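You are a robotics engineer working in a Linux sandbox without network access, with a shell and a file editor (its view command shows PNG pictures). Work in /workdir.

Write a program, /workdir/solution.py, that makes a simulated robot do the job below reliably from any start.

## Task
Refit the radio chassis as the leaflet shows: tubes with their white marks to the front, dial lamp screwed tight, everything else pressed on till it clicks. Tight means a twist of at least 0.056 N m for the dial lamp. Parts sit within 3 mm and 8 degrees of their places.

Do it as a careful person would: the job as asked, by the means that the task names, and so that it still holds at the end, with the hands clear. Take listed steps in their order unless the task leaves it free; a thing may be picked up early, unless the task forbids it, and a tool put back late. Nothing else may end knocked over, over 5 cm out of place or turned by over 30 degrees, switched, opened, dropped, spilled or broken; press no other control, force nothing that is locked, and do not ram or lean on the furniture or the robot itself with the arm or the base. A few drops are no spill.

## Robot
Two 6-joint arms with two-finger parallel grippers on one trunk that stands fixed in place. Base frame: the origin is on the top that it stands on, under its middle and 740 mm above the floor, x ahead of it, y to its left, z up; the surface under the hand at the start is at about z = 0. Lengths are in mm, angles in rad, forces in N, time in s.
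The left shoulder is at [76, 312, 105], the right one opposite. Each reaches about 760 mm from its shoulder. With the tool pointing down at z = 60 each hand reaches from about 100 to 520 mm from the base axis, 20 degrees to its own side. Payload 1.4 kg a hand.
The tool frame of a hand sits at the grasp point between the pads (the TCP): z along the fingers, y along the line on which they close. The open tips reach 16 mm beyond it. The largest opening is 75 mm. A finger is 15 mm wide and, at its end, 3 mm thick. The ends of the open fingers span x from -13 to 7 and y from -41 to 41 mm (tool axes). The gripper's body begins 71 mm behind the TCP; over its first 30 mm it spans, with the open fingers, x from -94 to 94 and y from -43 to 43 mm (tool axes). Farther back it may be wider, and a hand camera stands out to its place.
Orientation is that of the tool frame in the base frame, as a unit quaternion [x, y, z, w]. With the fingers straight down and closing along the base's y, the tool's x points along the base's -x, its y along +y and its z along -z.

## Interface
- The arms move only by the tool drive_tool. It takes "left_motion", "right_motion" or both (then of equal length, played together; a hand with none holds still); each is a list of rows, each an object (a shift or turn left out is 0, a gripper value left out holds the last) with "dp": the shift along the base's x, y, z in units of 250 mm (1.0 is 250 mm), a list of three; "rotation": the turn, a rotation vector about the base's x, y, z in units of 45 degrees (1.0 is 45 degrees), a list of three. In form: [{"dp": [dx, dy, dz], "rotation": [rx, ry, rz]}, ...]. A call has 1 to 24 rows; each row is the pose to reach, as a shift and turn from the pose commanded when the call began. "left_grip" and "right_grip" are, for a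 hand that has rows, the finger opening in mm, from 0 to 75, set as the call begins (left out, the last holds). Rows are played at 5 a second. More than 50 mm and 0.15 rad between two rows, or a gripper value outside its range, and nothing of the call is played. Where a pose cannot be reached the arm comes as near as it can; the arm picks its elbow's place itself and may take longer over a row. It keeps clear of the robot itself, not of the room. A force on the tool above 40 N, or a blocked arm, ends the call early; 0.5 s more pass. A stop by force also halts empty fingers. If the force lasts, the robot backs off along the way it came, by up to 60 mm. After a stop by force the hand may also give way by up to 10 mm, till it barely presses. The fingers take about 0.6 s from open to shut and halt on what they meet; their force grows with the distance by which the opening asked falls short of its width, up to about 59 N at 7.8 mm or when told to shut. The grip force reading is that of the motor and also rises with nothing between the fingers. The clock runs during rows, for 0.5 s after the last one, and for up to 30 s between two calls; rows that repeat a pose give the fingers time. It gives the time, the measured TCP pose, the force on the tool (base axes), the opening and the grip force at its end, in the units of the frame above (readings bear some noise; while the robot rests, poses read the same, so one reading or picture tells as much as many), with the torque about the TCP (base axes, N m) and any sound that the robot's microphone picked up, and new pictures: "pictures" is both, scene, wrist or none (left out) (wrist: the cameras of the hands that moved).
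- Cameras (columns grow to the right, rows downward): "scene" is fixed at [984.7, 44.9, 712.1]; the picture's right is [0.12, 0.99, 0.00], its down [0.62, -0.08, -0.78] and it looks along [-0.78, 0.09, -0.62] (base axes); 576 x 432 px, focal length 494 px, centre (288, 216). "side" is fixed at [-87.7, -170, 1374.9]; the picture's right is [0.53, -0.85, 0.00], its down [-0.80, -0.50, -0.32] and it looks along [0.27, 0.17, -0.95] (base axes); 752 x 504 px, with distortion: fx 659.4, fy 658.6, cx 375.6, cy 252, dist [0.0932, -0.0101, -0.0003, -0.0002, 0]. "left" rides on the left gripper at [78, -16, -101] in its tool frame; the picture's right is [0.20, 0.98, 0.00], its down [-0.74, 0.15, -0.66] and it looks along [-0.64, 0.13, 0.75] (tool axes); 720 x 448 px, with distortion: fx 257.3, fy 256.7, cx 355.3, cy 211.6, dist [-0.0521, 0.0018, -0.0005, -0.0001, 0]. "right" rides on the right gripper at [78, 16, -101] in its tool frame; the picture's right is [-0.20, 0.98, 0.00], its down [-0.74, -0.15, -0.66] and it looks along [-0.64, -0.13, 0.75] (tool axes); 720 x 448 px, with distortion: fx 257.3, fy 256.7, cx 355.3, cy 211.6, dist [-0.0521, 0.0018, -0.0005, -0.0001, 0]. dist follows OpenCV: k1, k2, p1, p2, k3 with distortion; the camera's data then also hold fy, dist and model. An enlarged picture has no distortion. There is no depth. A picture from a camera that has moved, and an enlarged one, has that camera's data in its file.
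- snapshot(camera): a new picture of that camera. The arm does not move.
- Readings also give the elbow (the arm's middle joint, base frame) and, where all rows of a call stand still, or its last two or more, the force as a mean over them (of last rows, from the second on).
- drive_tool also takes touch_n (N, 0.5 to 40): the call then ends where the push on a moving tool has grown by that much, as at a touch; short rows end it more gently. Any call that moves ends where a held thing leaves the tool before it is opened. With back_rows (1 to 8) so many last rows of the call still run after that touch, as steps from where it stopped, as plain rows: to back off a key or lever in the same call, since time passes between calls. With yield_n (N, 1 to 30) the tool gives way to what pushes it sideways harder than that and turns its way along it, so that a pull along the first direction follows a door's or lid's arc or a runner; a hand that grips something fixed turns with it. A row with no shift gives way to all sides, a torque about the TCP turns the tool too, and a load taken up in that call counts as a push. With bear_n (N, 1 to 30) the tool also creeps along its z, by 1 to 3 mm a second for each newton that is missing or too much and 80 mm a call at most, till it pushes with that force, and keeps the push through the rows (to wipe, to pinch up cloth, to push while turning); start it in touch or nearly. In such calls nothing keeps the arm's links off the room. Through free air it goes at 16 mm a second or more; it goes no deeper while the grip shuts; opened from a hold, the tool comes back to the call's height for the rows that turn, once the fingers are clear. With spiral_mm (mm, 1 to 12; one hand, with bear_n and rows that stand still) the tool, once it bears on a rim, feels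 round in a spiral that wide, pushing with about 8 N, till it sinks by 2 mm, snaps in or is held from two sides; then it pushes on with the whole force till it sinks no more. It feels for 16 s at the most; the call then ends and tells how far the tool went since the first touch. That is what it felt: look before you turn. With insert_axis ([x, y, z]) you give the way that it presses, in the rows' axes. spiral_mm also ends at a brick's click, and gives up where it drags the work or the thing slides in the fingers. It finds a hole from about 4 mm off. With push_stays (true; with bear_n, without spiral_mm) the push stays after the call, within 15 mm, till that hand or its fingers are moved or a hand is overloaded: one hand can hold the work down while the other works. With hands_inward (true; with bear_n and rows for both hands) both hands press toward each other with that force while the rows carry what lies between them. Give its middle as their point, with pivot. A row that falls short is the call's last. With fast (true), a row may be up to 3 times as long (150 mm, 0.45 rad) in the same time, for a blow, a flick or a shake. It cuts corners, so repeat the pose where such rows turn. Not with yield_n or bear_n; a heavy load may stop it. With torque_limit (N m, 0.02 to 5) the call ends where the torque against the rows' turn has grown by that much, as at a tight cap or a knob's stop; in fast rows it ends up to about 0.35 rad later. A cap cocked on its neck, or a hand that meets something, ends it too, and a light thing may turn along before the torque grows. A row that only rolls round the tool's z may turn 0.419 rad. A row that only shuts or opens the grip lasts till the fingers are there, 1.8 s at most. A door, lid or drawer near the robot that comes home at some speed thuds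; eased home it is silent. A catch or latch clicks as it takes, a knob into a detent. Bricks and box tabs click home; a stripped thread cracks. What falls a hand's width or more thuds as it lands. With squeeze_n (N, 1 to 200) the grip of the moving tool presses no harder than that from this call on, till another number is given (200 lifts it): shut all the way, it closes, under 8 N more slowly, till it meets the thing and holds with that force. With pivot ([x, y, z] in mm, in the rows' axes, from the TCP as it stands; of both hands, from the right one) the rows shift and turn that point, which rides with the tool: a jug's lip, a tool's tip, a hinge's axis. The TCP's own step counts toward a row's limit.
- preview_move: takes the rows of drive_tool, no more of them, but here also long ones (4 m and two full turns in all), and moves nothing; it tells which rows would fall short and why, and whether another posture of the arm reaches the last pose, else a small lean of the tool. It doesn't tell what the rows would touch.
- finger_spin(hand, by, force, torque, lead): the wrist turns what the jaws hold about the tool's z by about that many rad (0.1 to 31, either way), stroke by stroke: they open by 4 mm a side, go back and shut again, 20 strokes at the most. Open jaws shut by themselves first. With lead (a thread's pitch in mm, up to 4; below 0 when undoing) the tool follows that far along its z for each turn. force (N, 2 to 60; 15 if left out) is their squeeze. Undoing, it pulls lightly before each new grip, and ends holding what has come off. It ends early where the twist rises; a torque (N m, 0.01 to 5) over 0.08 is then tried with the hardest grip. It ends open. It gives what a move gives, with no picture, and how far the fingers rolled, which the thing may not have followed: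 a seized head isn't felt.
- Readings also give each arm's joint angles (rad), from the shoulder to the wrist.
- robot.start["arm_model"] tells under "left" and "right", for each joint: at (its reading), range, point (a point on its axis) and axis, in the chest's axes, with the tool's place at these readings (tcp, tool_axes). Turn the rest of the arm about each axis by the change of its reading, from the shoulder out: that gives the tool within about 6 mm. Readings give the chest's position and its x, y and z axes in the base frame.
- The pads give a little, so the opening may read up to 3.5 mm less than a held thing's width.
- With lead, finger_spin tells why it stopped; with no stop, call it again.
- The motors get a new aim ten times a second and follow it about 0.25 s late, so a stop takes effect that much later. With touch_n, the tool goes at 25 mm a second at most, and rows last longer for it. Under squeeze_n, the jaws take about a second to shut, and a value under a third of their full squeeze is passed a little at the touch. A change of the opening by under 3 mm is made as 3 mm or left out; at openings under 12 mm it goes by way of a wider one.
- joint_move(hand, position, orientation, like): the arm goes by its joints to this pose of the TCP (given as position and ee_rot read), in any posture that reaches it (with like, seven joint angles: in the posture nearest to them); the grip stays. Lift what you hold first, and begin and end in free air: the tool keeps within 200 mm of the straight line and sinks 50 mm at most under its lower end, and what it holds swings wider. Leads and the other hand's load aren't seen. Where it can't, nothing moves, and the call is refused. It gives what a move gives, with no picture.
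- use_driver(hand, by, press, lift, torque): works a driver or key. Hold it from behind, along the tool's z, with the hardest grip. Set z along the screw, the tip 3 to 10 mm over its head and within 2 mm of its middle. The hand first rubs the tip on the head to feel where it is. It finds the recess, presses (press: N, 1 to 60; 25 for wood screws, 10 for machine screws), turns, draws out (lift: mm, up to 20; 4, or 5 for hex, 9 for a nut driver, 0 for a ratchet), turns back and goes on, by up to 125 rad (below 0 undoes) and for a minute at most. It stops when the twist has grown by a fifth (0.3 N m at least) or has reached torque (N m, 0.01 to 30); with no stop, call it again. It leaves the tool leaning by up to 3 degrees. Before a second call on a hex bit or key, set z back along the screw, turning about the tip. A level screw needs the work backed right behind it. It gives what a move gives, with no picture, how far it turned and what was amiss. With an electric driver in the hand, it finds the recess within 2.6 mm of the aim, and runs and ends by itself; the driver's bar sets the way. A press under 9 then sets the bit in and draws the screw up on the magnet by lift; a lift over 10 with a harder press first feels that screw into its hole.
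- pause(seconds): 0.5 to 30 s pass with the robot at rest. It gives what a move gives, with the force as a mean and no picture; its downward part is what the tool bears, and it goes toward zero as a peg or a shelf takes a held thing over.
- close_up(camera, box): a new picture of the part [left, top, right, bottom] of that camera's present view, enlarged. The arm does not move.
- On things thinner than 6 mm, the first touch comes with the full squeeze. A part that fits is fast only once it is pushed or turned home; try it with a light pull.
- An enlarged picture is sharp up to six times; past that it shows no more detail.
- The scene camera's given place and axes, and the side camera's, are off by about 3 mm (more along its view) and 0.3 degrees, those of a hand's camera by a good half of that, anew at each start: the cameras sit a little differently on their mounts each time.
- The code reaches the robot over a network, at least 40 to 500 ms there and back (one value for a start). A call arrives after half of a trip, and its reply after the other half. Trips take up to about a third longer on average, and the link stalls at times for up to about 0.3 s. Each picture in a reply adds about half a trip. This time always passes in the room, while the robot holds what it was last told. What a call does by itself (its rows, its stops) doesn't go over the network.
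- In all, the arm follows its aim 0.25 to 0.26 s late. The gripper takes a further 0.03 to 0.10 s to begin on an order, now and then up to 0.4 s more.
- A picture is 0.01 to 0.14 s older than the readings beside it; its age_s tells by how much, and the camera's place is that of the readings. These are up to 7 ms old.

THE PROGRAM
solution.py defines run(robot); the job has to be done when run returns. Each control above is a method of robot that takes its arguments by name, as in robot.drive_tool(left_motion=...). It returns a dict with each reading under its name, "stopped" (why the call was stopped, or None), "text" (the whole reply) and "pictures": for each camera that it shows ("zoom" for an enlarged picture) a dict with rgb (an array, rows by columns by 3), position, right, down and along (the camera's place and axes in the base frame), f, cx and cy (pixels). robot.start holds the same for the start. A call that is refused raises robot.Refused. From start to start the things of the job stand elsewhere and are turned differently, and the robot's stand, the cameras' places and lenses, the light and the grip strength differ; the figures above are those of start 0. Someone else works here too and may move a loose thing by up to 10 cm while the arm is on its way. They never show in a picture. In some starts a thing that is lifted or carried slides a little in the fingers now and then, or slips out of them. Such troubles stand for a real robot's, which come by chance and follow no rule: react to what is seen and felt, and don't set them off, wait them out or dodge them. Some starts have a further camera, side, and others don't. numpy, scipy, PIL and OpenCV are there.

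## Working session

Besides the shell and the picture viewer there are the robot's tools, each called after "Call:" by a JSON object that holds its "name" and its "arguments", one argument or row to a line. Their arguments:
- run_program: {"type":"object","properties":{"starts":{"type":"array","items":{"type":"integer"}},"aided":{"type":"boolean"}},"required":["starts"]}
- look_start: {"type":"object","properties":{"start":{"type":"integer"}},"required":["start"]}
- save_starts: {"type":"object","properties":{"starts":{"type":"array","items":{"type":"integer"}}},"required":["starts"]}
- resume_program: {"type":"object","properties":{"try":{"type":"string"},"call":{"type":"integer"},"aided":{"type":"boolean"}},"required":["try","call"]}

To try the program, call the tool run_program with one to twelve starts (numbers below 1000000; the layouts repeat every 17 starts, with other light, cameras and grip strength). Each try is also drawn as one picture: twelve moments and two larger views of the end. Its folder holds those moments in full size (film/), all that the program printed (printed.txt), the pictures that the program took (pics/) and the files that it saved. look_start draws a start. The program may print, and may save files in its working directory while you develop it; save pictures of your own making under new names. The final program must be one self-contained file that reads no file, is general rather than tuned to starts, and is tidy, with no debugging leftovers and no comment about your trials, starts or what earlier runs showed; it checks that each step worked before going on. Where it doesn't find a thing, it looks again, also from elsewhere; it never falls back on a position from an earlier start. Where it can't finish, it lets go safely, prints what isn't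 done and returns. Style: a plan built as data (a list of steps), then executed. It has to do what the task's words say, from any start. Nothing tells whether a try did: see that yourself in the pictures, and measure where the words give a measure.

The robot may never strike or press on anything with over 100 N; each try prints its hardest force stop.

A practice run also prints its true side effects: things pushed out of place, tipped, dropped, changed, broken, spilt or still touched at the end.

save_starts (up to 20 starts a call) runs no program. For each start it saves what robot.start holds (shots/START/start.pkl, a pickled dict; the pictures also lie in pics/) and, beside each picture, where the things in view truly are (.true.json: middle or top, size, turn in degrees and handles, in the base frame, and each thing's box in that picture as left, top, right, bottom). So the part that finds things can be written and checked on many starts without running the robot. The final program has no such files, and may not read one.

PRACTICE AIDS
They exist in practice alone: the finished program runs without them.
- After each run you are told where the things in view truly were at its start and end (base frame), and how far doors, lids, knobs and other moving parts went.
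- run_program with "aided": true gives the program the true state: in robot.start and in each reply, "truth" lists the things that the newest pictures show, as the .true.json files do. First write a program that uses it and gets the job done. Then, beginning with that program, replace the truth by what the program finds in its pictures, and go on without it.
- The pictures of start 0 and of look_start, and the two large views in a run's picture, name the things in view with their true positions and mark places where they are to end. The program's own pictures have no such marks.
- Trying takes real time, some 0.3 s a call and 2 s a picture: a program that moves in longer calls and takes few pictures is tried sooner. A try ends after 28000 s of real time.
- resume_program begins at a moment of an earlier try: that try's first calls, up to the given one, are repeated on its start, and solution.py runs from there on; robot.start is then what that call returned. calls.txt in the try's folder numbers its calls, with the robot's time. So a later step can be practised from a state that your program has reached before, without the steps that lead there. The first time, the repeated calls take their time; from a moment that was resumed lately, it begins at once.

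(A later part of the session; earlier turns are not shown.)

```bash
cd /workdir && cat src/65_plan.py src/70_sight.py src/75_scout.py
```

```text
# ---------------------------------------------------------------- choosing grasps and paths

PITCHES = np.arange(-140, 141, 10) * DEG  # between the tool and the part's axis; above 0 the camera sees its side
SPINS = np.arange(24) * 15 * DEG
FINGER_GAP = 5  # room between an open finger and the part
CARRY_COST, RESCUE_COST = 4.0, 12.0

Carry = namedtuple("Carry", "arm hold grasp goal final cost")


def grasp_at(height, depth, pitch, spin):
    return turn("z", spin) @ shift(z=height) @ turn("y", -pitch) @ HAND_DOWN @ shift(z=-depth)


@lru_cache(None)
def grasps(kind):
    """The tool's poses in a part's frame, by hold, pitch and spin."""
    height, depth, _ = np.array(KINDS[kind].holds).T[:, :, None, None]
    return grasp_at(height, depth, PITCHES[:, None], SPINS)


def lift_of(part, pose):
    """How far above this pose the part, or the open hand around it, starts and ends a journey."""
    if lean(pose) > 45 * DEG:
        return 42
    on_chassis = origin(pose)[2] > PLATE - 3
    return max(part.shape.high[2] - part.spec.holds[0][0] + 25, on_chassis * (part.spec.gates[0] + 20 - origin(pose)[2]))


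def hand_costs(arm, world, part, poses, holding, opening, push=0):
    """How awkward it is to hold the part at these poses with these grasps; infinite where it cannot be done."""
    tools = poses @ holding
    lift = lift_of(part, poses.reshape(-1, 4, 4)[0])
    (q, _), room = arm.model.joints(np.array([tools, backed_off(tools, lift)]))
    pressing = q + deflection(q, origin(inverse(holding)), (0, 0, -push))
    room = np.minimum(room.min(0), joint_room(pressing) + 0.04)
    usable = (room > (0.01 if arm.load else 0.04)) & (tools[:, 2, 2] < -0.3)
    usable &= lag(q, pressing) < MOST_LAG - 6
    costs = np.where(usable, 0.5 * (1 + tools[:, 2, 2]) + (np.maximum(0.25 - room, 0) / 0.2) ** 2, np.inf)
    costs += (np.maximum(lag(q, pressing) - 85, 0) / 20) ** 2 + world.mistrust(arm, tools)
    if usable.any():
        gap = arm.clearance(q[usable], world.bodies(part), opening, enough=8)
        tightness = 2 * (1 - gap / 8) ** 2 + 1.5 * np.maximum(2 - gap, 0)
        costs[usable] += np.where(gap > (-2.5 if arm.load else 0), tightness, np.inf)
    return costs


def grasp_costs(arm, world, part, pose, seating=False):
    """The cost of each grasp of the part at this pose, by hold, pitch and spin."""
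    table = grasps(part.kind)
    costs = np.full(table.shape[:3], np.inf)
    for hold, (_, _, width) in enumerate(part.spec.holds):
        down = (pose @ table[hold])[..., 2, 2] < -0.3
        costs[hold][down] = 0.2 * hold + hand_costs(
            arm, world, part, pose, table[hold][down], width + 2 * FINGER_GAP, seating * part.spec.push)
    return costs + seating * ((PITCHES[:, None] - 15 * DEG) / (25 * DEG)) ** 2


def plan_carry(arms, world, part, seat, due=True):
    """The next carry that brings the part to its seat, straight if it is due or by way of places to take it anew."""
    def costs(pose, seating=False):
        """By the part's turn about its own axis, then arm, hold, pitch and spin."""
        table = np.array([grasp_costs(arm, world, part, pose, seating) for arm in arms], np.float32)
        return np.stack([np.roll(table, -k, -1) for k in range(len(SPINS))])

    picking = costs(part.pose)[0]
    placing = costs(seat, True)[:1 if part.keyed else None]
    onward, goals = placing.min(0), seat @ turn("z", SPINS[placing.argmin(0)])
    final = np.full(onward.shape, origin(seat)[2] > RACK)
    for carries, rests in enumerate([world.upright_rests, world.lying_rests, world.upright_rests], 1):
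        before, rests = onward.copy(), rests(part)
        if carries == 1 and not due:
            onward[:] = np.inf
        if np.isinf(picking).all() or (picking + onward).min() < CARRY_COST * carries + 2:
            break
        detours = [(norm(origin(rest) - part.middle) + norm(origin(rest) - origin(seat))) / 1000 for rest in rests]
        for tried, i in enumerate(np.argsort(detours)):
            table = costs(rests[i])
            table += (table + before).min((1, 2, 3, 4), keepdims=True) + CARRY_COST + detours[i]
            better = table.min(0) < onward
            onward[better], final[better] = table.min(0)[better], False
            goals[better] = rests[i] @ turn("z", SPINS[table.argmin(0)[better]])
            if (picking + onward).min() < CARRY_COST * carries + 1 + 0.1 * tried:
                break
    total = picking + onward
    best = np.unravel_index(total.argmin(), total.shape)
    return Carry(arms[best[0]], part.spec.holds[best[1]], grasps(part.kind)[best[1:]], goals[best], final[best],
                 total[best])


def plan_rescue(arms, world, part):
    """Any grasp that gets a part out of a tight place: with the fingertips, by wedging it aside, or end to end."""
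    length, width = part.shape.high[2], part.spec.holds[0][2]
    heights = np.arange(5, length - 5)
    heights = heights[np.abs(2 * np.interp(heights, *part.shape.profile[::-1]) - width) < 0.7]
    random, count, options = np.random.default_rng(len(world.failed_tools)), 30000, []
    spin, tilt, depth, aside = random.uniform((0, -1, 2, -1), (2 * np.pi, 1, 12, 1), (count, 4)).T
    holds = [(width, random.choice(heights, count), tilt * PITCHES[-1], 0, 8 * aside),
             (length, length / 2 + 0 * tilt, np.sign(tilt) * 80 * DEG + tilt * 20 * DEG, 90 * DEG, 2 * aside)]
    for span, height, pitch, twist, offset in holds[:1 + (length < 65)]:
        table = grasp_at(height, depth, pitch, spin) @ turn("z", twist) @ shift(y=offset)
        tools = part.pose @ table
        fair = np.flatnonzero((tools[:, 2, 2] < -0.5) & (np.abs(tools[:, 2, 1]) < 0.6))[:4000]
        for arm in arms:
            costs = hand_costs(arm, world, part, part.pose, table[fair], span + 2 * FINGER_GAP)
            costs += ((np.maximum(depth - 6, 0) / 4) ** 2 + (offset / 5) ** 2 + (height / length - 0.6) ** 2)[fair]
            best = fair[costs.argmin()]
            options.append(Carry(arm, (height[best], depth[best], span), table[best], None, False,
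                                 RESCUE_COST + costs.min()))
    return min(options, key=lambda carry: carry.cost)


def replan_carry(world, carry):
    """The carry, with another goal if it has none or the part has slid so that its goal is out of reach."""
    arm, part, spins = carry.arm, carry.arm.load, turn("z", SPINS)

    def choices():
        if carry.goal is not None:
            yield carry.goal[None], carry.final
        if carry.final and not part.keyed:
            yield carry.goal @ spins, True
        for rests in (world.upright_rests, world.lying_rests):
            for rest in sorted(rests(part), key=bother):
                yield rest @ spins, False

    def bother(rest):
        """A lying part is easiest to stand up with its top toward the arm."""
        return norm(origin(rest) - part.middle) + 200 * rest[:2, 2] @ unit(origin(rest) - origin(arm.model.foot))[:2]

    least, best = np.inf, None
    for tried, (goals, final) in enumerate(choices()):
        costs = hand_costs(arm, world, part, goals, arm.grasp, carry.hold[2] + 2 * FINGER_GAP, final * part.spec.push)
        if costs.min() < least:
            least, best = costs.min(), carry._replace(goal=goals[costs.argmin()], final=final)
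        if least < (np.inf if final or not tried and carry.goal is not None else 1.5 + 0.05 * tried):
            break
    if not best:
        raise Setback(f"there is no place in reach for the {part.spec.name}")
    return best


def plan_twist(arms, world, part):
    """The arm and the first grasp of the longest stroke about the part's axis, and the angle of that stroke."""
    hold, options = part.spec.holds[-1], []
    for arm in arms:
        for holding in grasps(part.kind)[-1, np.abs(PITCHES - 5 * DEG) < 20 * DEG]:
            ends = hand_costs(arm, world, part, part.pose, holding, hold[2] + 2 * FINGER_GAP)
            q, room = arm.model.joints(part.pose @ holding)
            free = (room > 0.07) & (arm.clearance(q, world.bodies(part), hold[2] + 20) > 3)
            for first, steps in zip(*grid(np.flatnonzero(np.isfinite(ends)), np.arange(2, 13))):
                way = (first - np.arange(steps + 1)) % len(SPINS)
                if free[way].all() and np.abs(np.diff(q[way, 5])).max() < 1:
                    cost = ends[way[[0, -1]]].mean() + 24 / steps + 40 * (1 + holding[0, 2, 2])
                    options.append((Carry(arm, hold, holding[first], part.pose, True, cost), SPINS[steps]))
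    if not options:
        raise Setback(f"no hand has room to turn the {part.spec.name}")
    return min(options, key=lambda option: option[0].cost)


def plan_path(arm, bodies, goal, opening):
    """Straight legs in joint space from where the arm is to the goal, as clear of everything as can be."""
    start, grasp = arm.q, arm.grasp if arm.load else None

    def ways_out(q):
        up, back = grid((30, 70, 120, 180), (0, 70))
        moves = shift(-back * np.cos(q[0]), -back * np.sin(q[0]), up)
        lifted = arm.solve(moves @ arm.trim @ arm.model.tool(q))[0]
        return [q, *lifted.clip(JOINT_LOW + 0.09, JOINT_HIGH - 0.09), np.r_[q[0], arm.rest[1:5], q[5]]]

    def dense(a, b):
        return np.linspace(a, b, 2 + int(np.abs(b - a) @ (500, 450, 400, 300, 230, 110) / 14))

    ends = np.array([start, goal])
    end_points, end_gaps = origin(arm.model.tool(ends)), arm.clearance(ends, bodies, opening, grasp)

    @lru_cache(None)
    def shortfall(i, j):
        path = dense(stops[i], stops[j])
        away = norm(origin(arm.model.tool(path))[:, None] - end_points)
        wanted = np.minimum((end_gaps - 2 + 0.25 * away).min(1), 16)
        return max(0, (wanted - arm.clearance(path, bodies, opening, grasp)).max())

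    stops = ways_out(start) + ways_out(goal)
    count = len(stops) // 2
    routes = [[(a, b) for a, b in ((0, i), (i, count + j), (count + j, count)) if a != b]
              for i in range(count) for j in range(count)]
    routes.sort(key=lambda route: sum(len(dense(stops[a], stops[b])) + 3 for a, b in route))
    route = next((route for route in routes if not any(shortfall(*leg) for leg in route)), None)
    route = route or min(routes, key=lambda route: max(shortfall(*leg) for leg in route))
    if max(shortfall(*leg) for leg in route) > 12:
        raise Setback("there is no free path")
    return [dense(stops[a], stops[b]) for a, b in route]


def plan_viewpoint(arm, world, unseen, target, distance, way, earlier):
    """The cost and the joint angles of a look at the target about this way, unlike the earlier views."""
    bearing, tilt, roll, scale = grid(spread(0, 2 * np.pi, 0.5), np.arange(0, 61, 12) * DEG,
                                      spread(0, 2 * np.pi, 0.4), (0.8, 1, 1.25))
    tools = turn("z", bearing) @ turn("y", -tilt) @ turn("z", roll - bearing) @ HAND_DOWN
    cameras = tools @ arm.model.camera_mount()
    sight = rotate(cameras, unit(np.array([[0, -0.35, 1]])))[:, 0]
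    tools[:, :3, 3] = target - distance * scale[:, None] * sight - origin(cameras)
    q, room = arm.model.joints(tools)
    cost = 3 * (1 - sight @ unit(np.array(way))) + np.abs(scale - 1) + 0.15 * np.abs(q - arm.q).max(1)
    cost, bodies = cost + world.mistrust(arm, tools), world.bodies()
    for view in earlier:
        cost += 1.5 * np.exp(-(norm(unit(target - origin(view.pose)) - sight) / 0.35) ** 2)
    best = np.argsort(np.where(room > 0.1, cost, np.inf))[:min(300, (room > 0.1).sum())]
    if len(best):
        rays = target - sight[best, None] * np.linspace(0.2 * distance, 0.8 * distance, 16)[:, None]
        free = arm.clearance(q[best], [*bodies, *unseen], 75) > 15
        free &= distance_to([*bodies, arm.robot], rays, 4).min(1) > 3
        if free.any():
            return cost[best[free][0]], q[best[free][0]]
    return np.inf, None
# ---------------------------------------------------------------- looking

WIDE = (6, 4, 2.5, 1.5, 1, 0.8)
CLOSE = (3, 2, 1.5, 1, 0.8)
POOR_FIT = 0.35


class Eyes:
    """Takes pictures and keeps the arms and the world in step with them."""

    def __init__(self, link, world):
        self.link, self.world = link, world

    def picture(self, camera):
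        picture = self.link.call("snapshot", camera=camera)["pictures"][camera]
        return View(picture, camera_pose(picture))

    def look(self, arm):
        """A view from the hand's camera, placed by the edges of the board and the chassis."""
        view, model = self.picture(arm.side), arm.model
        tool = model.tool(arm.q, arm.strain)
        view.pose, view.posture = tool @ model.camera_mount(), (arm, arm.q, arm.strain)
        view.hide([apply(tool, hull) for hull in hand_hulls(arm.opening)], 3)
        doubt = model.uncertainty(arm.q, arm.strain)
        if np.diag(doubt)[3:].max() > 0.012 ** 2:
            turns = stack(*grid(spread(-0.135, 0.135, 0.01), spread(-0.135, 0.135, 0.01), spread(-0.075, 0.075, 0.03)))
            moves = motion(np.c_[0 * turns, rotate(view.pose, turns)], origin(view.pose))
            scores = sum(edge_scores(view, mark.shape, moves @ mark.pose, 1.5, 3)[0] for mark in self.world.radio)
            self.place(view, inverse(moves[scores.argmax()]) @ view.pose, certainty(10, 10, 10, 0.06, 0.06, 0.06))
        else:
            self.place(view, view.pose, np.linalg.inv(9 * doubt))
        arm.trim = view.pose @ inverse(model.tool(arm.q, arm.strain) @ model.camera_mount())
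        if arm.load:
            arm.load.pose = arm.tool @ inverse(arm.grasp)
        return view

    def place(self, view, guess, prior):
        """Find the view's pose from a guess, and let its arm learn from it."""
        (arm, q, strain), world = view.posture, self.world
        others = [*world.parts, world.leaflet, arm.robot]
        fit = register([view.moved(guess)], world.radio, others, origin(guess), prior, WIDE)
        if fit.quality > 0.45 and fit.count > 40:
            view.pose = inverse(fit.move) @ guess
            arm.model.learn(q, strain, view.pose, fit.information)
            arm.robot.pose = shift(*arm.model.terms[18:20])
        return fit

    def recalibrate(self, views):
        """Correct the board's pose beside the chassis, and then the views and what the arms have learnt."""
        (board, chassis), loose = self.world.radio, certainty(8, 8, 8, 0.03, 0.03, 0.03)
        information, pull, about = certainty(10, 10, 0.01, 1e-5, 1e-5, 0.03), np.zeros(6), origin(board.pose)
        for view in views:
            view.posture[0].model.fixes.clear()
            fits = [register([view], [body], self.world.radio, about, loose, WIDE) for body in (chassis, board)]
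            if min(fit.quality for fit in fits) > 0.45:
                weight = np.linalg.inv(sum(np.linalg.inv(fit.information + loose) for fit in fits))
                information += weight
                pull += weight @ difference(*[fit.move @ board.pose for fit in fits])
        board.pose = flattened(motion(np.linalg.solve(information, pull), about) @ board.pose)
        for view in views:
            self.place(view, view.pose, loose)

    def refit(self, part, views, prior, about=None):
        """Correct a part's pose if the views show it there; tell whether they do."""
        about = part.middle if about is None else about
        fit = register(views, [part], self.world.bodies(part), about, prior, CLOSE)
        if fit.quality > POOR_FIT:
            part.pose = fit.move @ part.pose
        return fit.quality > POOR_FIT or fit.count < 12

    def check(self, part, view):
        """Correct where a resting part is; its height is better known than one view could tell."""
        if not self.refit(part, [view], certainty(2.5, 2.5, 0.1, 0.004, 0.004, 0.03 * np.sin(lean(part.pose)) + 0.001)):
            part.inspected = False
            raise Setback(f"the {part.spec.name} is not where it was")

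    @staticmethod
    def slip_prior(tool):
        """A part slides downward in the fingers, or turns about the line on which they close."""
        return certainty(0.4, 0.4, 1.2, 1, 1, 1) + certainty(9, 0.7, 9, 0.004, 0.012, 0.004, axes=tool)

    def check_load(self, arm):
        """Look at the held part and correct the grasp."""
        view, part = self.look(arm), arm.load
        if arm.empty:
            raise Setback(f"the {part.spec.name} has left the fingers")
        part.views = [view] + [old.moved(view.pose) for old in part.views[:1]]
        part.pose = arm.tool @ inverse(arm.first_grasp)
        self.refit(part, part.views, self.slip_prior(arm.tool), origin(arm.tool))
        arm.grasp = inverse(part.pose) @ arm.tool

    def better_grasp(self, arm, rival=None):
        """A grasp, this one or any, that the last view of the held part shows much better than the known one."""
        part, view, tool = arm.load, arm.load.views[0], arm.tool
        if rival is None:
            x, z, pitch = grid(spread(-21, 21, 2), spread(-21, 21, 2), spread(-0.6, 0.6, 0.07))
            poses = tool @ shift(x, 0, z) @ turn("y", pitch) @ inverse(arm.grasp)
            totals, counts = edge_scores(view, part.shape, poses, 2, 2)
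            sideways = norm(rotate(tool, stack(x, 0, z))[:, :2])
            rival = inverse(poses[(totals / (counts + 10) - 0.003 * sideways).argmax()]) @ tool
        poses = tool @ inverse(np.array([arm.grasp, rival]))
        fits = [register([view], [Body(part.shape, pose)], self.world.bodies(part), origin(tool),
                         self.slip_prior(tool) / 4, CLOSE) for pose in poses]
        known, other = (fit.quality * fit.count / (fit.count + 10) for fit in fits)
        return inverse(fits[1].move @ poses[1]) @ tool if other > max(known + 0.1, POOR_FIT) else None
# ---------------------------------------------------------------- moving about and finding things

CEILING = Body(Shape().block((0, -900, 0), (900, 900, 125)), np.eye(4))  # no loose part stands higher
BEHIND_BOARD = Shape().block((145, -900, 0), (600, 900, 270), slope=LEAFLET_SLOPE)  # where the leaflet may be
SURVEY = {"left": [(0, 100, 49), (0, -20, 49), (20, 330, 30), (-20, 300, 30), (-190, 150, 0), (170, 200, 0)],
          "right": [(0, -100, 49), (0, -150, 30), (0, -320, 9), (-170, -300, 0), (170, -330, 0), (-190, -80, 0),
                    (170, -60, 0)]}  # points of the board's frame


class Arms(list):
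    """Both arms: one works while the other is parked."""

    def __init__(self, link, world):
        super().__init__(Arm(link, side) for side in SIDES)
        self.world = world

    def swing(self, arm, q, opening, unseen):
        bodies = [*self.world.bodies(arm.load), *unseen]
        self.world.failed_tools.append((arm, arm.model.tool(q)))
        arm.follow(plan_path(arm, bodies, q, opening or arm.opening), FAST, grip=opening)
        self.world.failed_tools.pop()

    def park(self, unseen=(), but=None):
        for arm in self:
            if arm is not but and not arm.parked:
                self.swing(arm, arm.rest, None, unseen)

    def travel(self, arm, q, opening=None, unseen=()):
        self.park(unseen, arm)
        self.swing(arm, q, opening, unseen)


class Scout:
    """Finds the things on the table and keeps track of the loose parts."""

    def __init__(self, arms, eyes, world):
        self.arms, self.eyes, self.world = arms, eyes, world
        self.tried = []  # where it has looked in vain for what is missing

    def view_of(self, target, distance, way=(0, 0, -1), earlier=(), unseen=(), arms=None):
        """A list with a new view of the target; it is empty if no arm can get one."""
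        options = [(*plan_viewpoint(arm, self.world, unseen, target, distance, way, earlier), arm)
                   for arm in arms or self.arms]
        _, q, arm = min(options, key=lambda option: option[0])
        if q is None:
            return []
        self.arms.travel(arm, q, 75, unseen)
        return [self.eyes.look(arm)]

    def find_radio(self):
        """Locate the board and the chassis from afar; return the view that shows them best."""
        def located(camera):
            view = self.eyes.picture(camera)
            return locate_radio(view, self.world), view, self.world.board.pose, self.world.chassis.pose

        self.arms.park([CEILING])
        found = [located(camera) for camera in self.eyes.link.robot.start["pictures"] if camera not in SIDES]
        for arm in self.arms:
            if max(quality for quality, *_ in found) < POOR_FIT:
                self.arms.travel(arm, arm.rest * (-0.3, 1, 1, 1, 1, 1), unseen=[CEILING])
                found.append(located(arm.side))
        _, view, self.world.board.pose, self.world.chassis.pose = max(found, key=lambda result: result[0])
        return view

    def survey(self):
        """Find the radio, the leaflet and the parts."""
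        world, views = self.world, []
        overview = self.find_radio()
        unseen = [CEILING, Body(BEHIND_BOARD, world.board.pose)]
        for arm in self.arms:
            arm.model.forget()
            for count, target in enumerate(np.array(SURVEY[arm.side], float), 1):
                views += self.view_of(apply(world.board.pose, target), 290, earlier=views, unseen=unseen, arms=[arm])
                if count in (2, len(SURVEY[arm.side])):
                    self.eyes.recalibrate(views)
            if len(arm.model.fixes) < 3:
                raise Setback("the radio was not found")
        world.leaflet.pose = locate([overview, *views], [world.leaflet.shape], world.board.pose @ shift(210),
                                    (110, 330, 0.4), 10)
        settle([overview, *views], world.leaflet, world.radio)
        self.seek(views, KINDS, origin(world.board.pose))

    def seek(self, views, kinds, near):
        """Look around, beginning near this point, until no part of these kinds is missing."""
        for _ in range(12):
            search = Search(self.world, views)
            kinds = [kind for kind in kinds if search.find(kind, self.world.missing(kind))]
            if not kinds:
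                return self.tried.clear()
            self.tried.append(search.worth_a_look(kinds, near, self.tried))
            views = views + self.view_of(self.tried[-1], 260, earlier=views, unseen=[CEILING])

    def inspect(self, part):
        """Look at a loose part from close by, and at whether its neighbours are still where they were."""
        if lean(part.pose) > 60 * DEG:
            bearings = heading(part.pose @ turn("y", -90 * DEG)) + np.array([0, 180]) * DEG
        elif part.spec.mark:
            bearings = heading(part.pose) + np.array([-20, 20]) * DEG
        else:
            bearings = np.array([-50, 50]) * DEG
        views = []
        for bearing in bearings + (0, 90, -90, 180)[part.inspections % 4] * DEG:
            way = np.cos(bearing), np.sin(bearing), -1 if part.spec.mark else -1.5
            views += self.view_of(part.middle, 210, way, views)
        part.inspections += 1
        search = Search(self.world, views)
        lost = [other for other in self.world.loose() if other is not part and not search.confirms(other)]
        if not search.again(part):
            lost.append(part)
        elif part.spec.mark and lean(part.pose) < 20 * DEG:
            angle, sureness = read_mark(views, part, self.world.bodies(part))
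            if sureness > 0.12:
                part.pose, part.keyed = part.pose @ turn("z", angle), True
            part.inspected = part.keyed
        else:
            part.inspected = True
        if lost:
            self.world.parts[:] = [other for other in self.world.parts if other not in lost]
            self.seek(views, {other.kind for other in lost}, lost[-1].middle)
```

```bash
cd /workdir && cat src/80_job.py src/90_plan.py src/25_things.py
```

```text
# ---------------------------------------------------------------- handling the parts

KEY_IN_THE_WAY = 6.5  # a tube that stays higher above its seat has to be turned
WIGGLES = np.array([5, -5, 10, -10, 15, -15]) * DEG
AIMS = [(0, 0), (0, 0), (1.8, 0), (-1.8, 0), (0, 1.8), (0, -1.8)]  # beside a place, along and across the line of sight
LAMP_TORQUE, LAMP_THREAD = 0.08, 1.8


def squeezed(part, height, tool):
    """A part's pose once fingers that closed on it at this height have brought it between them and square."""
    held, across, axis = apply(part.pose, np.array([0, 0, height])), tool[:3, 1], part.pose[:3, 2]
    aside, skew = (origin(tool) - held) @ across, across @ axis
    step = np.r_[across * (aside - np.clip(aside, -2, 2)), np.cross(across, axis) * skew * (abs(skew) < 0.7)]
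    return motion(step, held) @ part.pose


class Fitter:
    """Carries the parts to the chassis and makes them fast."""

    def __init__(self, robot):
        self.link, self.world = Link(robot), World()
        self.arms, self.eyes = Arms(self.link, self.world), Eyes(self.link, self.world)
        self.scout = Scout(self.arms, self.eyes, self.world)
        self.carry, self.upset, self.lost_at = None, False, None
        self.secured = []

    def survey(self):
        self.scout.survey()

    def secure(self):
        """Take away from the board's edge what the least jolt might set rolling, the most tilted first."""
        if self.carry:
            self.deliver()
        for part in sorted(self.world.loose(), key=lambda part: -abs(part.pose[2, 2])):
            if part in self.world.parts and part not in self.secured and self.world.may_roll_off(part):
                self.secured.append(part)
                self.scout.inspect(part)
                if part.inspected and self.world.may_roll_off(part):
                    self.take(part, self.plan(part, self.world.seat(part.kind, PLACES[part.kind][0]), due=False))
                    self.deliver()

    def fit(self, kind, place):
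        """Bring a part of this kind to its place, setting it down and taking it anew where that is needed."""
        for _ in range(6):
            if not self.carry:
                self.pick(kind, self.world.seat(kind, place))
            if self.deliver():
                return
        raise Setback("no grasp fits its place")

    def pick(self, kind, seat):
        for _ in range(8):
            if not self.world.loose(kind) or self.lost_at is not None:
                self.scout.seek([], [kind], origin(seat) if self.lost_at is None else self.lost_at)
                self.lost_at = None
            if not self.world.loose(kind):
                break
            carry, part = min(((self.plan(part, seat), part) for part in self.world.loose(kind)),
                              key=lambda option: option[0].cost)
            if part.inspected:
                return self.take(part, carry)
            self.scout.inspect(part)
        raise Setback(f"no {KINDS[kind].name} was found to take")

    def plan(self, part, seat, due=True):
        """A tube that has fallen over goes back to its rack first, where its mark can be read."""
        if part.spec.mark and not part.keyed and lean(part.pose) > 20 * DEG:
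            seat = self.world.upright_rests(part)[0]
        carry = plan_carry(self.arms, self.world, part, seat, due)
        if carry.cost > RESCUE_COST + CARRY_COST:
            carry = min(carry, plan_rescue(self.arms, self.world, part), key=lambda carry: carry.cost)
        return carry

    def roomy_opening(self, arm, part, tool, width):
        """The opening at which the fingers have the most room between the part and its neighbours."""
        q, bodies = arm.solve(tool)[0][None], self.world.bodies(part)
        return max(np.minimum(width + 2 * np.array([3.5, FINGER_GAP, 7, 10]), 75),
                   key=lambda opening: min(arm.clearance(q, bodies, opening)[0] + 2, (opening - width) / 2))

    def reach(self, part, carry):
        """Bring the open fingers around the part."""
        arm, lift = carry.arm, lift_of(part, part.pose)
        opening = self.roomy_opening(arm, part, part.pose @ carry.grasp, carry.hold[2])
        self.arms.travel(arm, arm.solve(backed_off(part.pose @ carry.grasp, lift))[0], opening)
        arm.resync(arm.aim)
        self.eyes.check(part, self.eyes.look(arm))
        tool = part.pose @ carry.grasp
        arm.line(backed_off(tool, lift - 10), backed_off(tool, 1))
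        self.close_in(part, carry, 2.5)

    def close_in(self, part, carry, tolerance):
        arm = carry.arm
        for _ in range(3):
            self.eyes.check(part, self.eyes.look(arm))
            if norm(origin(arm.tool) - origin(part.pose @ carry.grasp)) < tolerance:
                break
            arm.line(part.pose @ carry.grasp, pace=SLOW)

    def take(self, part, carry):
        if np.isinf(carry.cost):
            part.inspected = False
            raise Setback(f"no hand can get at the {part.spec.name}")
        arm, (height, _, width) = carry.arm, carry.hold
        for other in self.world.loose():
            other.inspected, other.inspections = False, 0
        self.world.failed_tools.append((arm, part.pose @ carry.grasp))
        self.reach(part, carry)
        arm.grip(0, rows=2)
        if not -6 < arm.opening - width < 4:
            raise Setback(f"the fingers did not close on the {part.spec.name}")
        view = self.eyes.look(arm)
        part.pose = squeezed(part, height, arm.tool)
        self.eyes.check(part, view)
        arm.grasp = arm.first_grasp = inverse(part.pose) @ arm.tool
        arm.load, part.views, self.carry = part, [], carry
        arm.rise(lift_of(part, part.pose))
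        self.world.failed_tools.pop()

    def has_slid(self, arm):
        """Look at the held part in free air; a slip counts if a second view, from higher up, bears it out."""
        self.eyes.check_load(arm)
        grasp = self.eyes.better_grasp(arm)
        if grasp is None:
            return False
        arm.line(shift(z=14) @ arm.tool @ turn("z", 5 * DEG))
        self.eyes.check_load(arm)
        grasp = self.eyes.better_grasp(arm, grasp)
        if grasp is not None:
            arm.grasp = arm.first_grasp = grasp
            arm.load.pose, arm.load.views = arm.tool @ inverse(grasp), arm.load.views[:1]
        return True

    def deliver(self):
        """Bring the held part to the carry's goal and let go; tell whether that was its place on the chassis."""
        arm, part = self.carry.arm, self.carry.arm.load
        for _ in range(3):
            carry = self.carry = replan_carry(self.world, self.carry)
            self.arms.travel(arm, arm.solve(shift(z=lift_of(part, carry.goal)) @ carry.goal @ arm.grasp)[0])
            if not self.has_slid(arm):
                break
        arm.resync(arm.aim)
        self.carry = carry._replace(goal=None, final=False)
        self.world.failed_tools.append((arm, carry.goal @ arm.grasp))
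        put = self.press_on if carry.final and part.kind != "lamp" else self.set_down
        x, y, _ = origin(carry.goal) - origin(arm.tool @ arm.model.camera_mount())
        asides = rotate(turn("z", np.arctan2(y, x)), stack(*np.transpose(AIMS), 0))
        if not any(put(arm, shift(*aside) @ carry.goal) for aside in asides):
            raise Setback(f"the {part.spec.name} did not go home")
        self.world.failed_tools.pop()
        arm.load, self.carry = None, None
        part.pose = carry.goal if carry.final else shift(*origin(part.pose)[:2] - origin(carry.goal)[:2]) @ carry.goal
        part.fitted = part.inspected = carry.final
        arm.grip(self.roomy_opening(arm, part, arm.tool, carry.hold[2]), rows=2)
        arm.rise(lift_of(part, part.pose))
        if carry.final and not self.eyes.refit(part, [self.eyes.look(arm)], certainty(0.5, 0.5, 2, *[0.004] * 3)):
            self.doubt(part)
        return part.fitted

    def doubt(self, part):
        """Look at a fitted part from elsewhere; it counts as loose if it is not at its place."""
        place = part.middle
        self.scout.inspect(part)
        part.fitted = part in self.world.parts and norm(part.middle - place) < 7

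    def hover(self, arm, goal, height, tolerance):
        """Hold the part just over this height, lined up so that it sinks onto its place."""
        for _ in range(3):
            arm.line(shift(z=height + 6 - origin(goal)[2]) @ goal @ arm.grasp)
            if not self.has_slid(arm):
                break
        path = jacobian(arm.q, arm.tip)[1]
        drift = path / path[2] * (height - origin(arm.load.pose)[2])
        arm.align(arm.tip, origin(goal) - drift, tolerance)

    def set_down(self, arm, goal):
        """Lower the held part onto the table or into a hole; tell whether it has got there."""
        x, y, z = origin(goal)
        rim = max(z, self.world.floor(np.array([x]), y)[0]) if lean(goal) < 45 * DEG else z
        self.hover(arm, goal, *((rim, 0.6) if rim > z + 1 else (rim + 3, 5)))
        arm.sink(arm.tip, rim - 2)
        arm.press(goal @ arm.grasp, 2)
        arm.relax()
        self.eyes.check_load(arm)
        return origin(arm.load.pose)[2] < max(z + 6, rim - 3.5)

    def press_on(self, arm, goal):
        """Lower the held part onto its place and press it on; tell whether it has clicked home."""
        part, self.link.sounds = arm.load, ""
        for gate in part.spec.gates:
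            if origin(part.pose)[2] > gate - 3 or gate == part.spec.gates[-1]:
                self.hover(arm, goal, gate, 0.6 if gate == part.spec.gates[-1] else 1.2)
        arm.sink(arm.tip, part.spec.gates[-1] - 4)
        try:
            self.push_home(arm, goal)
        except Setback:
            if not self.link.clicked:
                raise
        arm.relax()
        self.eyes.check_load(arm)
        return self.link.clicked and origin(part.pose)[2] < origin(goal)[2] + 4.5

    def push_home(self, arm, goal):
        """Press harder and harder until it clicks, but not while the part stands on the rim of its place."""
        def gap():
            return origin(part.pose)[2] - origin(goal)[2]

        def push():
            arm.press(shift(z=max(gap() - 4, 0)) @ goal @ turn("z", twist) @ arm.grasp, force)

        part, twist = arm.load, 0
        for force in range(6, part.spec.push + 13, 6):
            if self.link.clicked:
                break
            push()
            if force == 12 and origin(part.pose)[2] > part.spec.gates[-1] - 1:
                break
            if force == 12 and part.keyed:
                for twist in WIGGLES[:(gap() > KEY_IN_THE_WAY) * len(WIGGLES)]:
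                    push()
                    if gap() < KEY_IN_THE_WAY:
                        break

    def roll(self, arm, part, angle, pace):
        """Turn the hand clockwise about the part's axis; tell what twist that takes at the end."""
        path = arm.joints(motion(np.outer(np.linspace(0, angle, 40), (0, 0, 0, 0, 0, -1)), origin(part.pose)) @ arm.tool)
        arm.follow([path], pace)
        return arm.twist(path[-1])

    def tighten(self, kind, place):
        """Screw the lamp down in a light grip, until the fingers slip on it under twice the twist that is asked."""
        for part in [part for part in self.world.parts if part.kind == kind and part.fitted and not part.inspected]:
            self.doubt(part)
        if self.carry or self.world.loose(kind) or self.world.missing(kind):
            self.fit(kind, place)
        part = next(part for part in self.world.parts if part.kind == kind)
        carry, stroke = plan_twist(self.arms, self.world, part)
        arm = carry.arm
        self.reach(part, carry)
    def recover(self):
        """Lift the working hand clear, with its part if it still has one."""
        for arm in self.arms:
            if arm.load and arm.empty:
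                self.world.parts.remove(arm.load)
                self.lost_at, arm.load, self.carry = arm.load.middle, None, None
            if not arm.parked:
                arm.resync(leading(arm.q, 0))
                if not arm.load:
                    arm.grip(min(arm.opening + 14, 75), rows=2)
                if origin(arm.tool)[2] < 170:
                    arm.rise(40)

    def finish(self):
        """Put down what is still held and take both hands away."""
        if self.carry:
            self.carry = self.carry._replace(goal=None, final=False)
            self.deliver()
        self.arms.park()
# ---------------------------------------------------------------- the plan

Step = namedtuple("Step", "text action arguments")


def fitting(verb, kind):
    return [Step(f"{verb} {KINDS[kind].name} {number} of {KINDS[kind].count}", Fitter.fit, (kind, place))
            for number, place in enumerate(PLACES[kind], 1)]


PLAN = [
    Step("find the radio and its parts", Fitter.survey, ()),
    Step("take parts that could roll away off the board's edge", Fitter.secure, ()),
    Step("put the dial lamp into its holder", Fitter.fit, ("lamp", LAMP_HOLDER)),
    Step("screw the dial lamp tight", Fitter.tighten, ("lamp", LAMP_HOLDER)),
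    *fitting("plug in", "black"),
    *fitting("plug in", "small"),
    *fitting("plug in", "large"),
    *fitting("press on", "cover"),
    *fitting("press on", "shield"),
    *fitting("press on", "knob"),
]
LAST_STEP = Step("put down what is held and take the hands clear", Fitter.finish, ())
ATTEMPTS = 6


def succeeds(fitter, step):
    for attempt in range(ATTEMPTS):
        try:
            if fitter.upset:
                fitter.upset = False
                fitter.recover()
            step.action(fitter, *step.arguments)
            return True
        except Setback as setback:
            fitter.upset = True
            print(f"Setback in '{step.text}': {setback}.")
    return False


def run(robot):
    fitter, steps = Fitter(robot), list(PLAN)
    while steps and succeeds(fitter, steps[0]):
        steps.pop(0)
    if not succeeds(fitter, LAST_STEP):
        steps.append(LAST_STEP)
    for step in steps:
        print(f"Not done: {step.text}.")
    if not steps:
        print("The radio is refitted.")
# ---------------------------------------------------------------- the radio and its parts
# The frames of the board and the chassis: x to the back, y to the left, z up from the table.

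LEAFLET_SLOPE = 0.45
FELT, PLATE, RACK = 9.0, 49.0, 22.0  # heights of the board, the chassis and the tube racks
SOCKETS = {"black": [(-24, 140), (58, -98)], "small": [(-8, -125), (58, 12)], "large": [(58, 72)]}
LAMP_HOLDER = (-12, 85)
COILS = [(58, -44), (58, -152)]
SHAFTS = [(-70, 65), (-70, -5), (-70, -75)]
PLACES = {"lamp": [LAMP_HOLDER], **SOCKETS, "cover": COILS, "shield": SOCKETS["small"], "knob": SHAFTS}
RACK_HOLES = {"lamp": [(-75, 280)], "black": [(0, 305), (0, 370)],
              "small": [(75, 240), (75, 305)], "large": [(75, 370)]}
BOARD_LABEL = stack(*grid((-122, -103), (-55, 55)), FELT)


def chassis_shape():
    shape = Shape().block((-95, -180, FELT), (95, 180, PLATE - 0.3), top=False)
    shape.rectangle((-93.2, -178.3), (93.2, 178.3), PLATE, step=8)
    for kind, places in SOCKETS.items():
        foot = [] if kind == "small" else [(16.3, PLATE, OUT, OUT)]
        for at in places:
            shape.lathe([(16.3, PLATE), (16.3, 54), (16.3, 60)],
                        [(16.3, 60, OUT, UP), (4.4, 60.5, UP, UP)] + foot, [(54, 60)], at)
    shape.lathe([(7.2, PLATE), (7.2, 53), (7.2, 67)],
                [(4.7, 67, UP, UP), (11.2, PLATE, OUT, UP)], [(53, 67)], LAMP_HOLDER)
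    for at in COILS:
        shape.lathe([(15.6, PLATE), (15.6, 55.8), (5.5, 55.8), (5.5, 68), (10.4, 68), (10.4, 74), (5.5, 74),
                     (5.5, 83), (10.4, 83), (10.4, 89), (5.5, 89), (5.5, 99)],
                    [(15.6, PLATE, OUT, OUT), (15.6, 55.8, OUT, UP), (10.4, 89, OUT, UP), (5.5, 99, OUT, UP)],
                    at=at)
    for at in SHAFTS:
        shape.lathe([(5.7, PLATE), (5.7, 53), (5.7, 65), (2.9, 65), (2.9, 74)],
                    [(5.7, 65, OUT, UP), (2.9, 74, OUT, UP)], [(53, 74)], at)
    shape.block((-26.2, -55.4, PLATE), (14.4, 45.3, 79.1), step=4)  # dial
    shape.block((29, 115.2, PLATE), (87.5, 173.8, 94), top=False, foot=True)  # transformer
    return shape.block((35, 121, 93), (82, 168, 105), top=False)


def board_shape():
    shape = Shape().block((-130, -420, 0), (130, 420, FELT), top=False)
    shape.rectangle((-130, -420), (130, 420), 8, step=10)
    for x in (-124, 124):  # the felt's long edges
        shape.line((x, -416, 8.6), (x, 416, 8.6), step=10)
    shape.block((-95, 260, 8.6), (-55, 300, 24.7), foot=True)
    shape.block((-25, 275, 8.6), (25, 400, RACK), foot=True)
    return shape.block((50, 210, 8.6), (100, 400, RACK), foot=True)


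def leaflet_shape():
    """The leaflet on its stand, from the middle of its lower front edge."""
    shape = Shape().block((0, -210, 0), (193, 210, 265), top=False, slope=LEAFLET_SLOPE)
    top, face = 265 * LEAFLET_SLOPE, unit(np.array([-1, 0, LEAFLET_SLOPE]))
    shape.line((0, -210, 0), (0, 210, 0), (face, face), 12).line((top, -210, 265), (top, 210, 265), step=12)
    for y in (-210, 210):
        shape.line((0, y, 0), (top, y, 265), (face, -face), 12)
    return shape


def robot_shape(side):
    """What an arm has to keep clear of: the camera mast, its own foot and the other arm at rest."""
    own, other = (60, 300 * side), (60, -300 * side)
    shape = Shape().lathe([(52, 0), (52, 45), (25, 50), (25, 420)])
    shape.lathe([(45, 0), (45, 60), (52, 70), (52, 150)], at=own).lathe([(60, 0), (60, 420)], at=other)
    shape.lathe([(55, 200), (55, 420)], at=(10, -225 * side))  # its elbow
    for x, y in (own, other):
        shape.block((x - 40, y - 100, 0), (x + 40, y + 100, 10), top=False)
    return shape


PINS = [(4, 0), (9.5, 2), (9.5, 11.5)]
GLASS_BASE = PINS + [(15.7, 11.5), (16.1, 33), (14.5, 33)]
GLASS_RINGS = [(15.9, 11.5, OUT, DOWN), (16.1, 32.5, OUT, UP)]

# A part's z axis runs from the end that goes onto the chassis to its top.
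PART_SHAPES = {
    "lamp": Shape().lathe(
        [(2, 0), (4.7, 2), (4.7, 12), (6.4, 12), (7.9, 17), (8.5, 23), (8.3, 29), (6.9, 34), (4.5, 38.5), (2, 41)],
        [(6.4, 12, OUT, DOWN)], [(2, 41)], step=2),
    "black": Shape().lathe(
        PINS + [(15.8, 11.5), (15.8, 18), (14.7, 19.5), (14.7, 22), (12.4, 24), (12.4, 60), (10.8, 63.3)],
        [(15.8, 11.5, OUT, DOWN), (16, 18, OUT, UP), (10.8, 63.3, 30 * DEG, UP)], [(11, 18), (24, 64)]),
    "small": Shape().lathe(
        GLASS_BASE + [(14.5, 70), (13.5, 75.6), (11, 79.8), (6.5, 82.3), (0.5, 83)], GLASS_RINGS, [(11, 83)]),
    "large": Shape().lathe(
        GLASS_BASE + [(15.2, 38), (22, 62), (23, 70), (22.2, 77), (16, 89), (14.6, 93), (14.5, 101), (12.8, 105.5),
                      (8, 109), (0.5, 110)], GLASS_RINGS, [(11, 110)]),
    "cover": Shape().lathe(
        [(18.3, 0), (18.3, 2.5), (17.6, 4), (17.6, 56), (15, 60), (2.5, 61), (2.5, 62)],
        [(18.3, 0, OUT, DOWN), (16.8, -0.2, DOWN, DOWN), (15, 60, 30 * DEG, UP)], [(0, 60)]),
    "shield": Shape().lathe(
        [(19.3, 0), (19.3, 10), (19.7, 11), (19.7, 81.5), (17.7, 87.7), (11, 89)],
        [(19.3, 0, OUT, DOWN), (17.7, 87.7, 15 * DEG, UP), (11, 89, UP, UP)], [(0, 88)]),
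    "knob": Shape().lathe(
        [(14.9, 0), (14.9, 3), (13.1, 5), (12.4, 16.5), (10.6, 19.3), (0.5, 20.5)],
        [(14.9, 0, OUT, DOWN), (14.9, 3, OUT, 45 * DEG), (10.6, 19.3, 30 * DEG, UP)], [(0, 19.3)], step=2.5),
}

# holds: the height on the part's axis that is gripped, how far beyond the TCP it lies, the width there.
# gates: the heights at which its lower end meets something to go over or into; seat: where that end rests.
# push: the force that makes it click home; showing: the least score in a picture at a new and at a known place.
# shades: pairs of (radius, height) on it, the first darker than the second, that tell its ends apart.
# mark: the (radius, height) of points on its white mark, which is on its -x side.
Kind = namedtuple("Kind", "name count colour holds gates seat push showing shades mark", defaults=((), ()))
GLASS_MARK = [(16.5, z) for z in (14, 16, 25, 27, 29, 31)]
OPAQUE, CLEAR = (0.76, 0.68), (0.62, 0.43)
KINDS = {
    "cover": Kind("coil cover", 2, "copper", [(42, 4, 35), (50, 6, 35)], (99, 56), 49, 24, OPAQUE,
                  shades=[((11, -0.7), (18.3, 9))]),
    "shield": Kind("tube shield", 2, "silver", [(58, 3, 39.5), (72, 5, 39.5)], (132, 82, 60), 49, 24, OPAQUE,
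                   shades=[((20, 64), (20, 54)), ((20, 72), (20, 81))]),
    "large": Kind("large glass tube", 1, "brown", [(70, 0, 46), (97, 8, 29)], (60.5,), 49, 20, CLEAR, mark=GLASS_MARK),
    "small": Kind("small glass tube", 2, "brown", [(54, 0, 29), (62, 2, 29)], (60.5,), 49, 20, CLEAR, mark=GLASS_MARK),
    "black": Kind("black tube", 2, "black", [(48, 0, 25), (54, 4, 25)], (60.5,), 49, 20, OPAQUE,
                  mark=[(16.4, 15), (16.4, 17), (12.8, 28), (12.8, 30), (12.8, 32), (12.8, 34)]),
    "knob": Kind("knob", 3, "cream", [(11, 6, 26), (11, 10, 26)], (74,), 65, 12, OPAQUE),
    "lamp": Kind("dial lamp", 1, "white", [(25, 6, 17), (25, 11, 17)], (67,), 56.3, 2, (0.66, 0.5),
                 shades=[((5.2, 7), (8.9, 24))]),
}

# The mean and the spread of each colour's redness, yellowness and lightness.
COLOURS = {
    "table": ((-0.06, 0.26, 4.7), (0.035, 0.05, 0.3)),
    "felt": ((0.26, 0.10, 4.65), (0.035, 0.04, 0.3)),
    "wood": ((0.27, 0.24, 5.15), (0.07, 0.07, 0.2)),
    "copper": ((0.66, -0.01, 4.4), (0.11, 0.10, 0.45)),
    "silver": ((0.09, 0.05, 4.95), (0.06, 0.055, 0.42)),
    "cream": ((0.06, 0.15, 5.35), (0.08, 0.075, 0.25)),
    "white": ((0.05, 0.07, 5.3), (0.07, 0.07, 0.22)),
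    "brown": ((0.45, 0.0, 3.9), (0.10, 0.15, 0.4)),
    "black": ((0.12, 0.03, 3.9), (0.09, 0.08, 0.35)),
}
```

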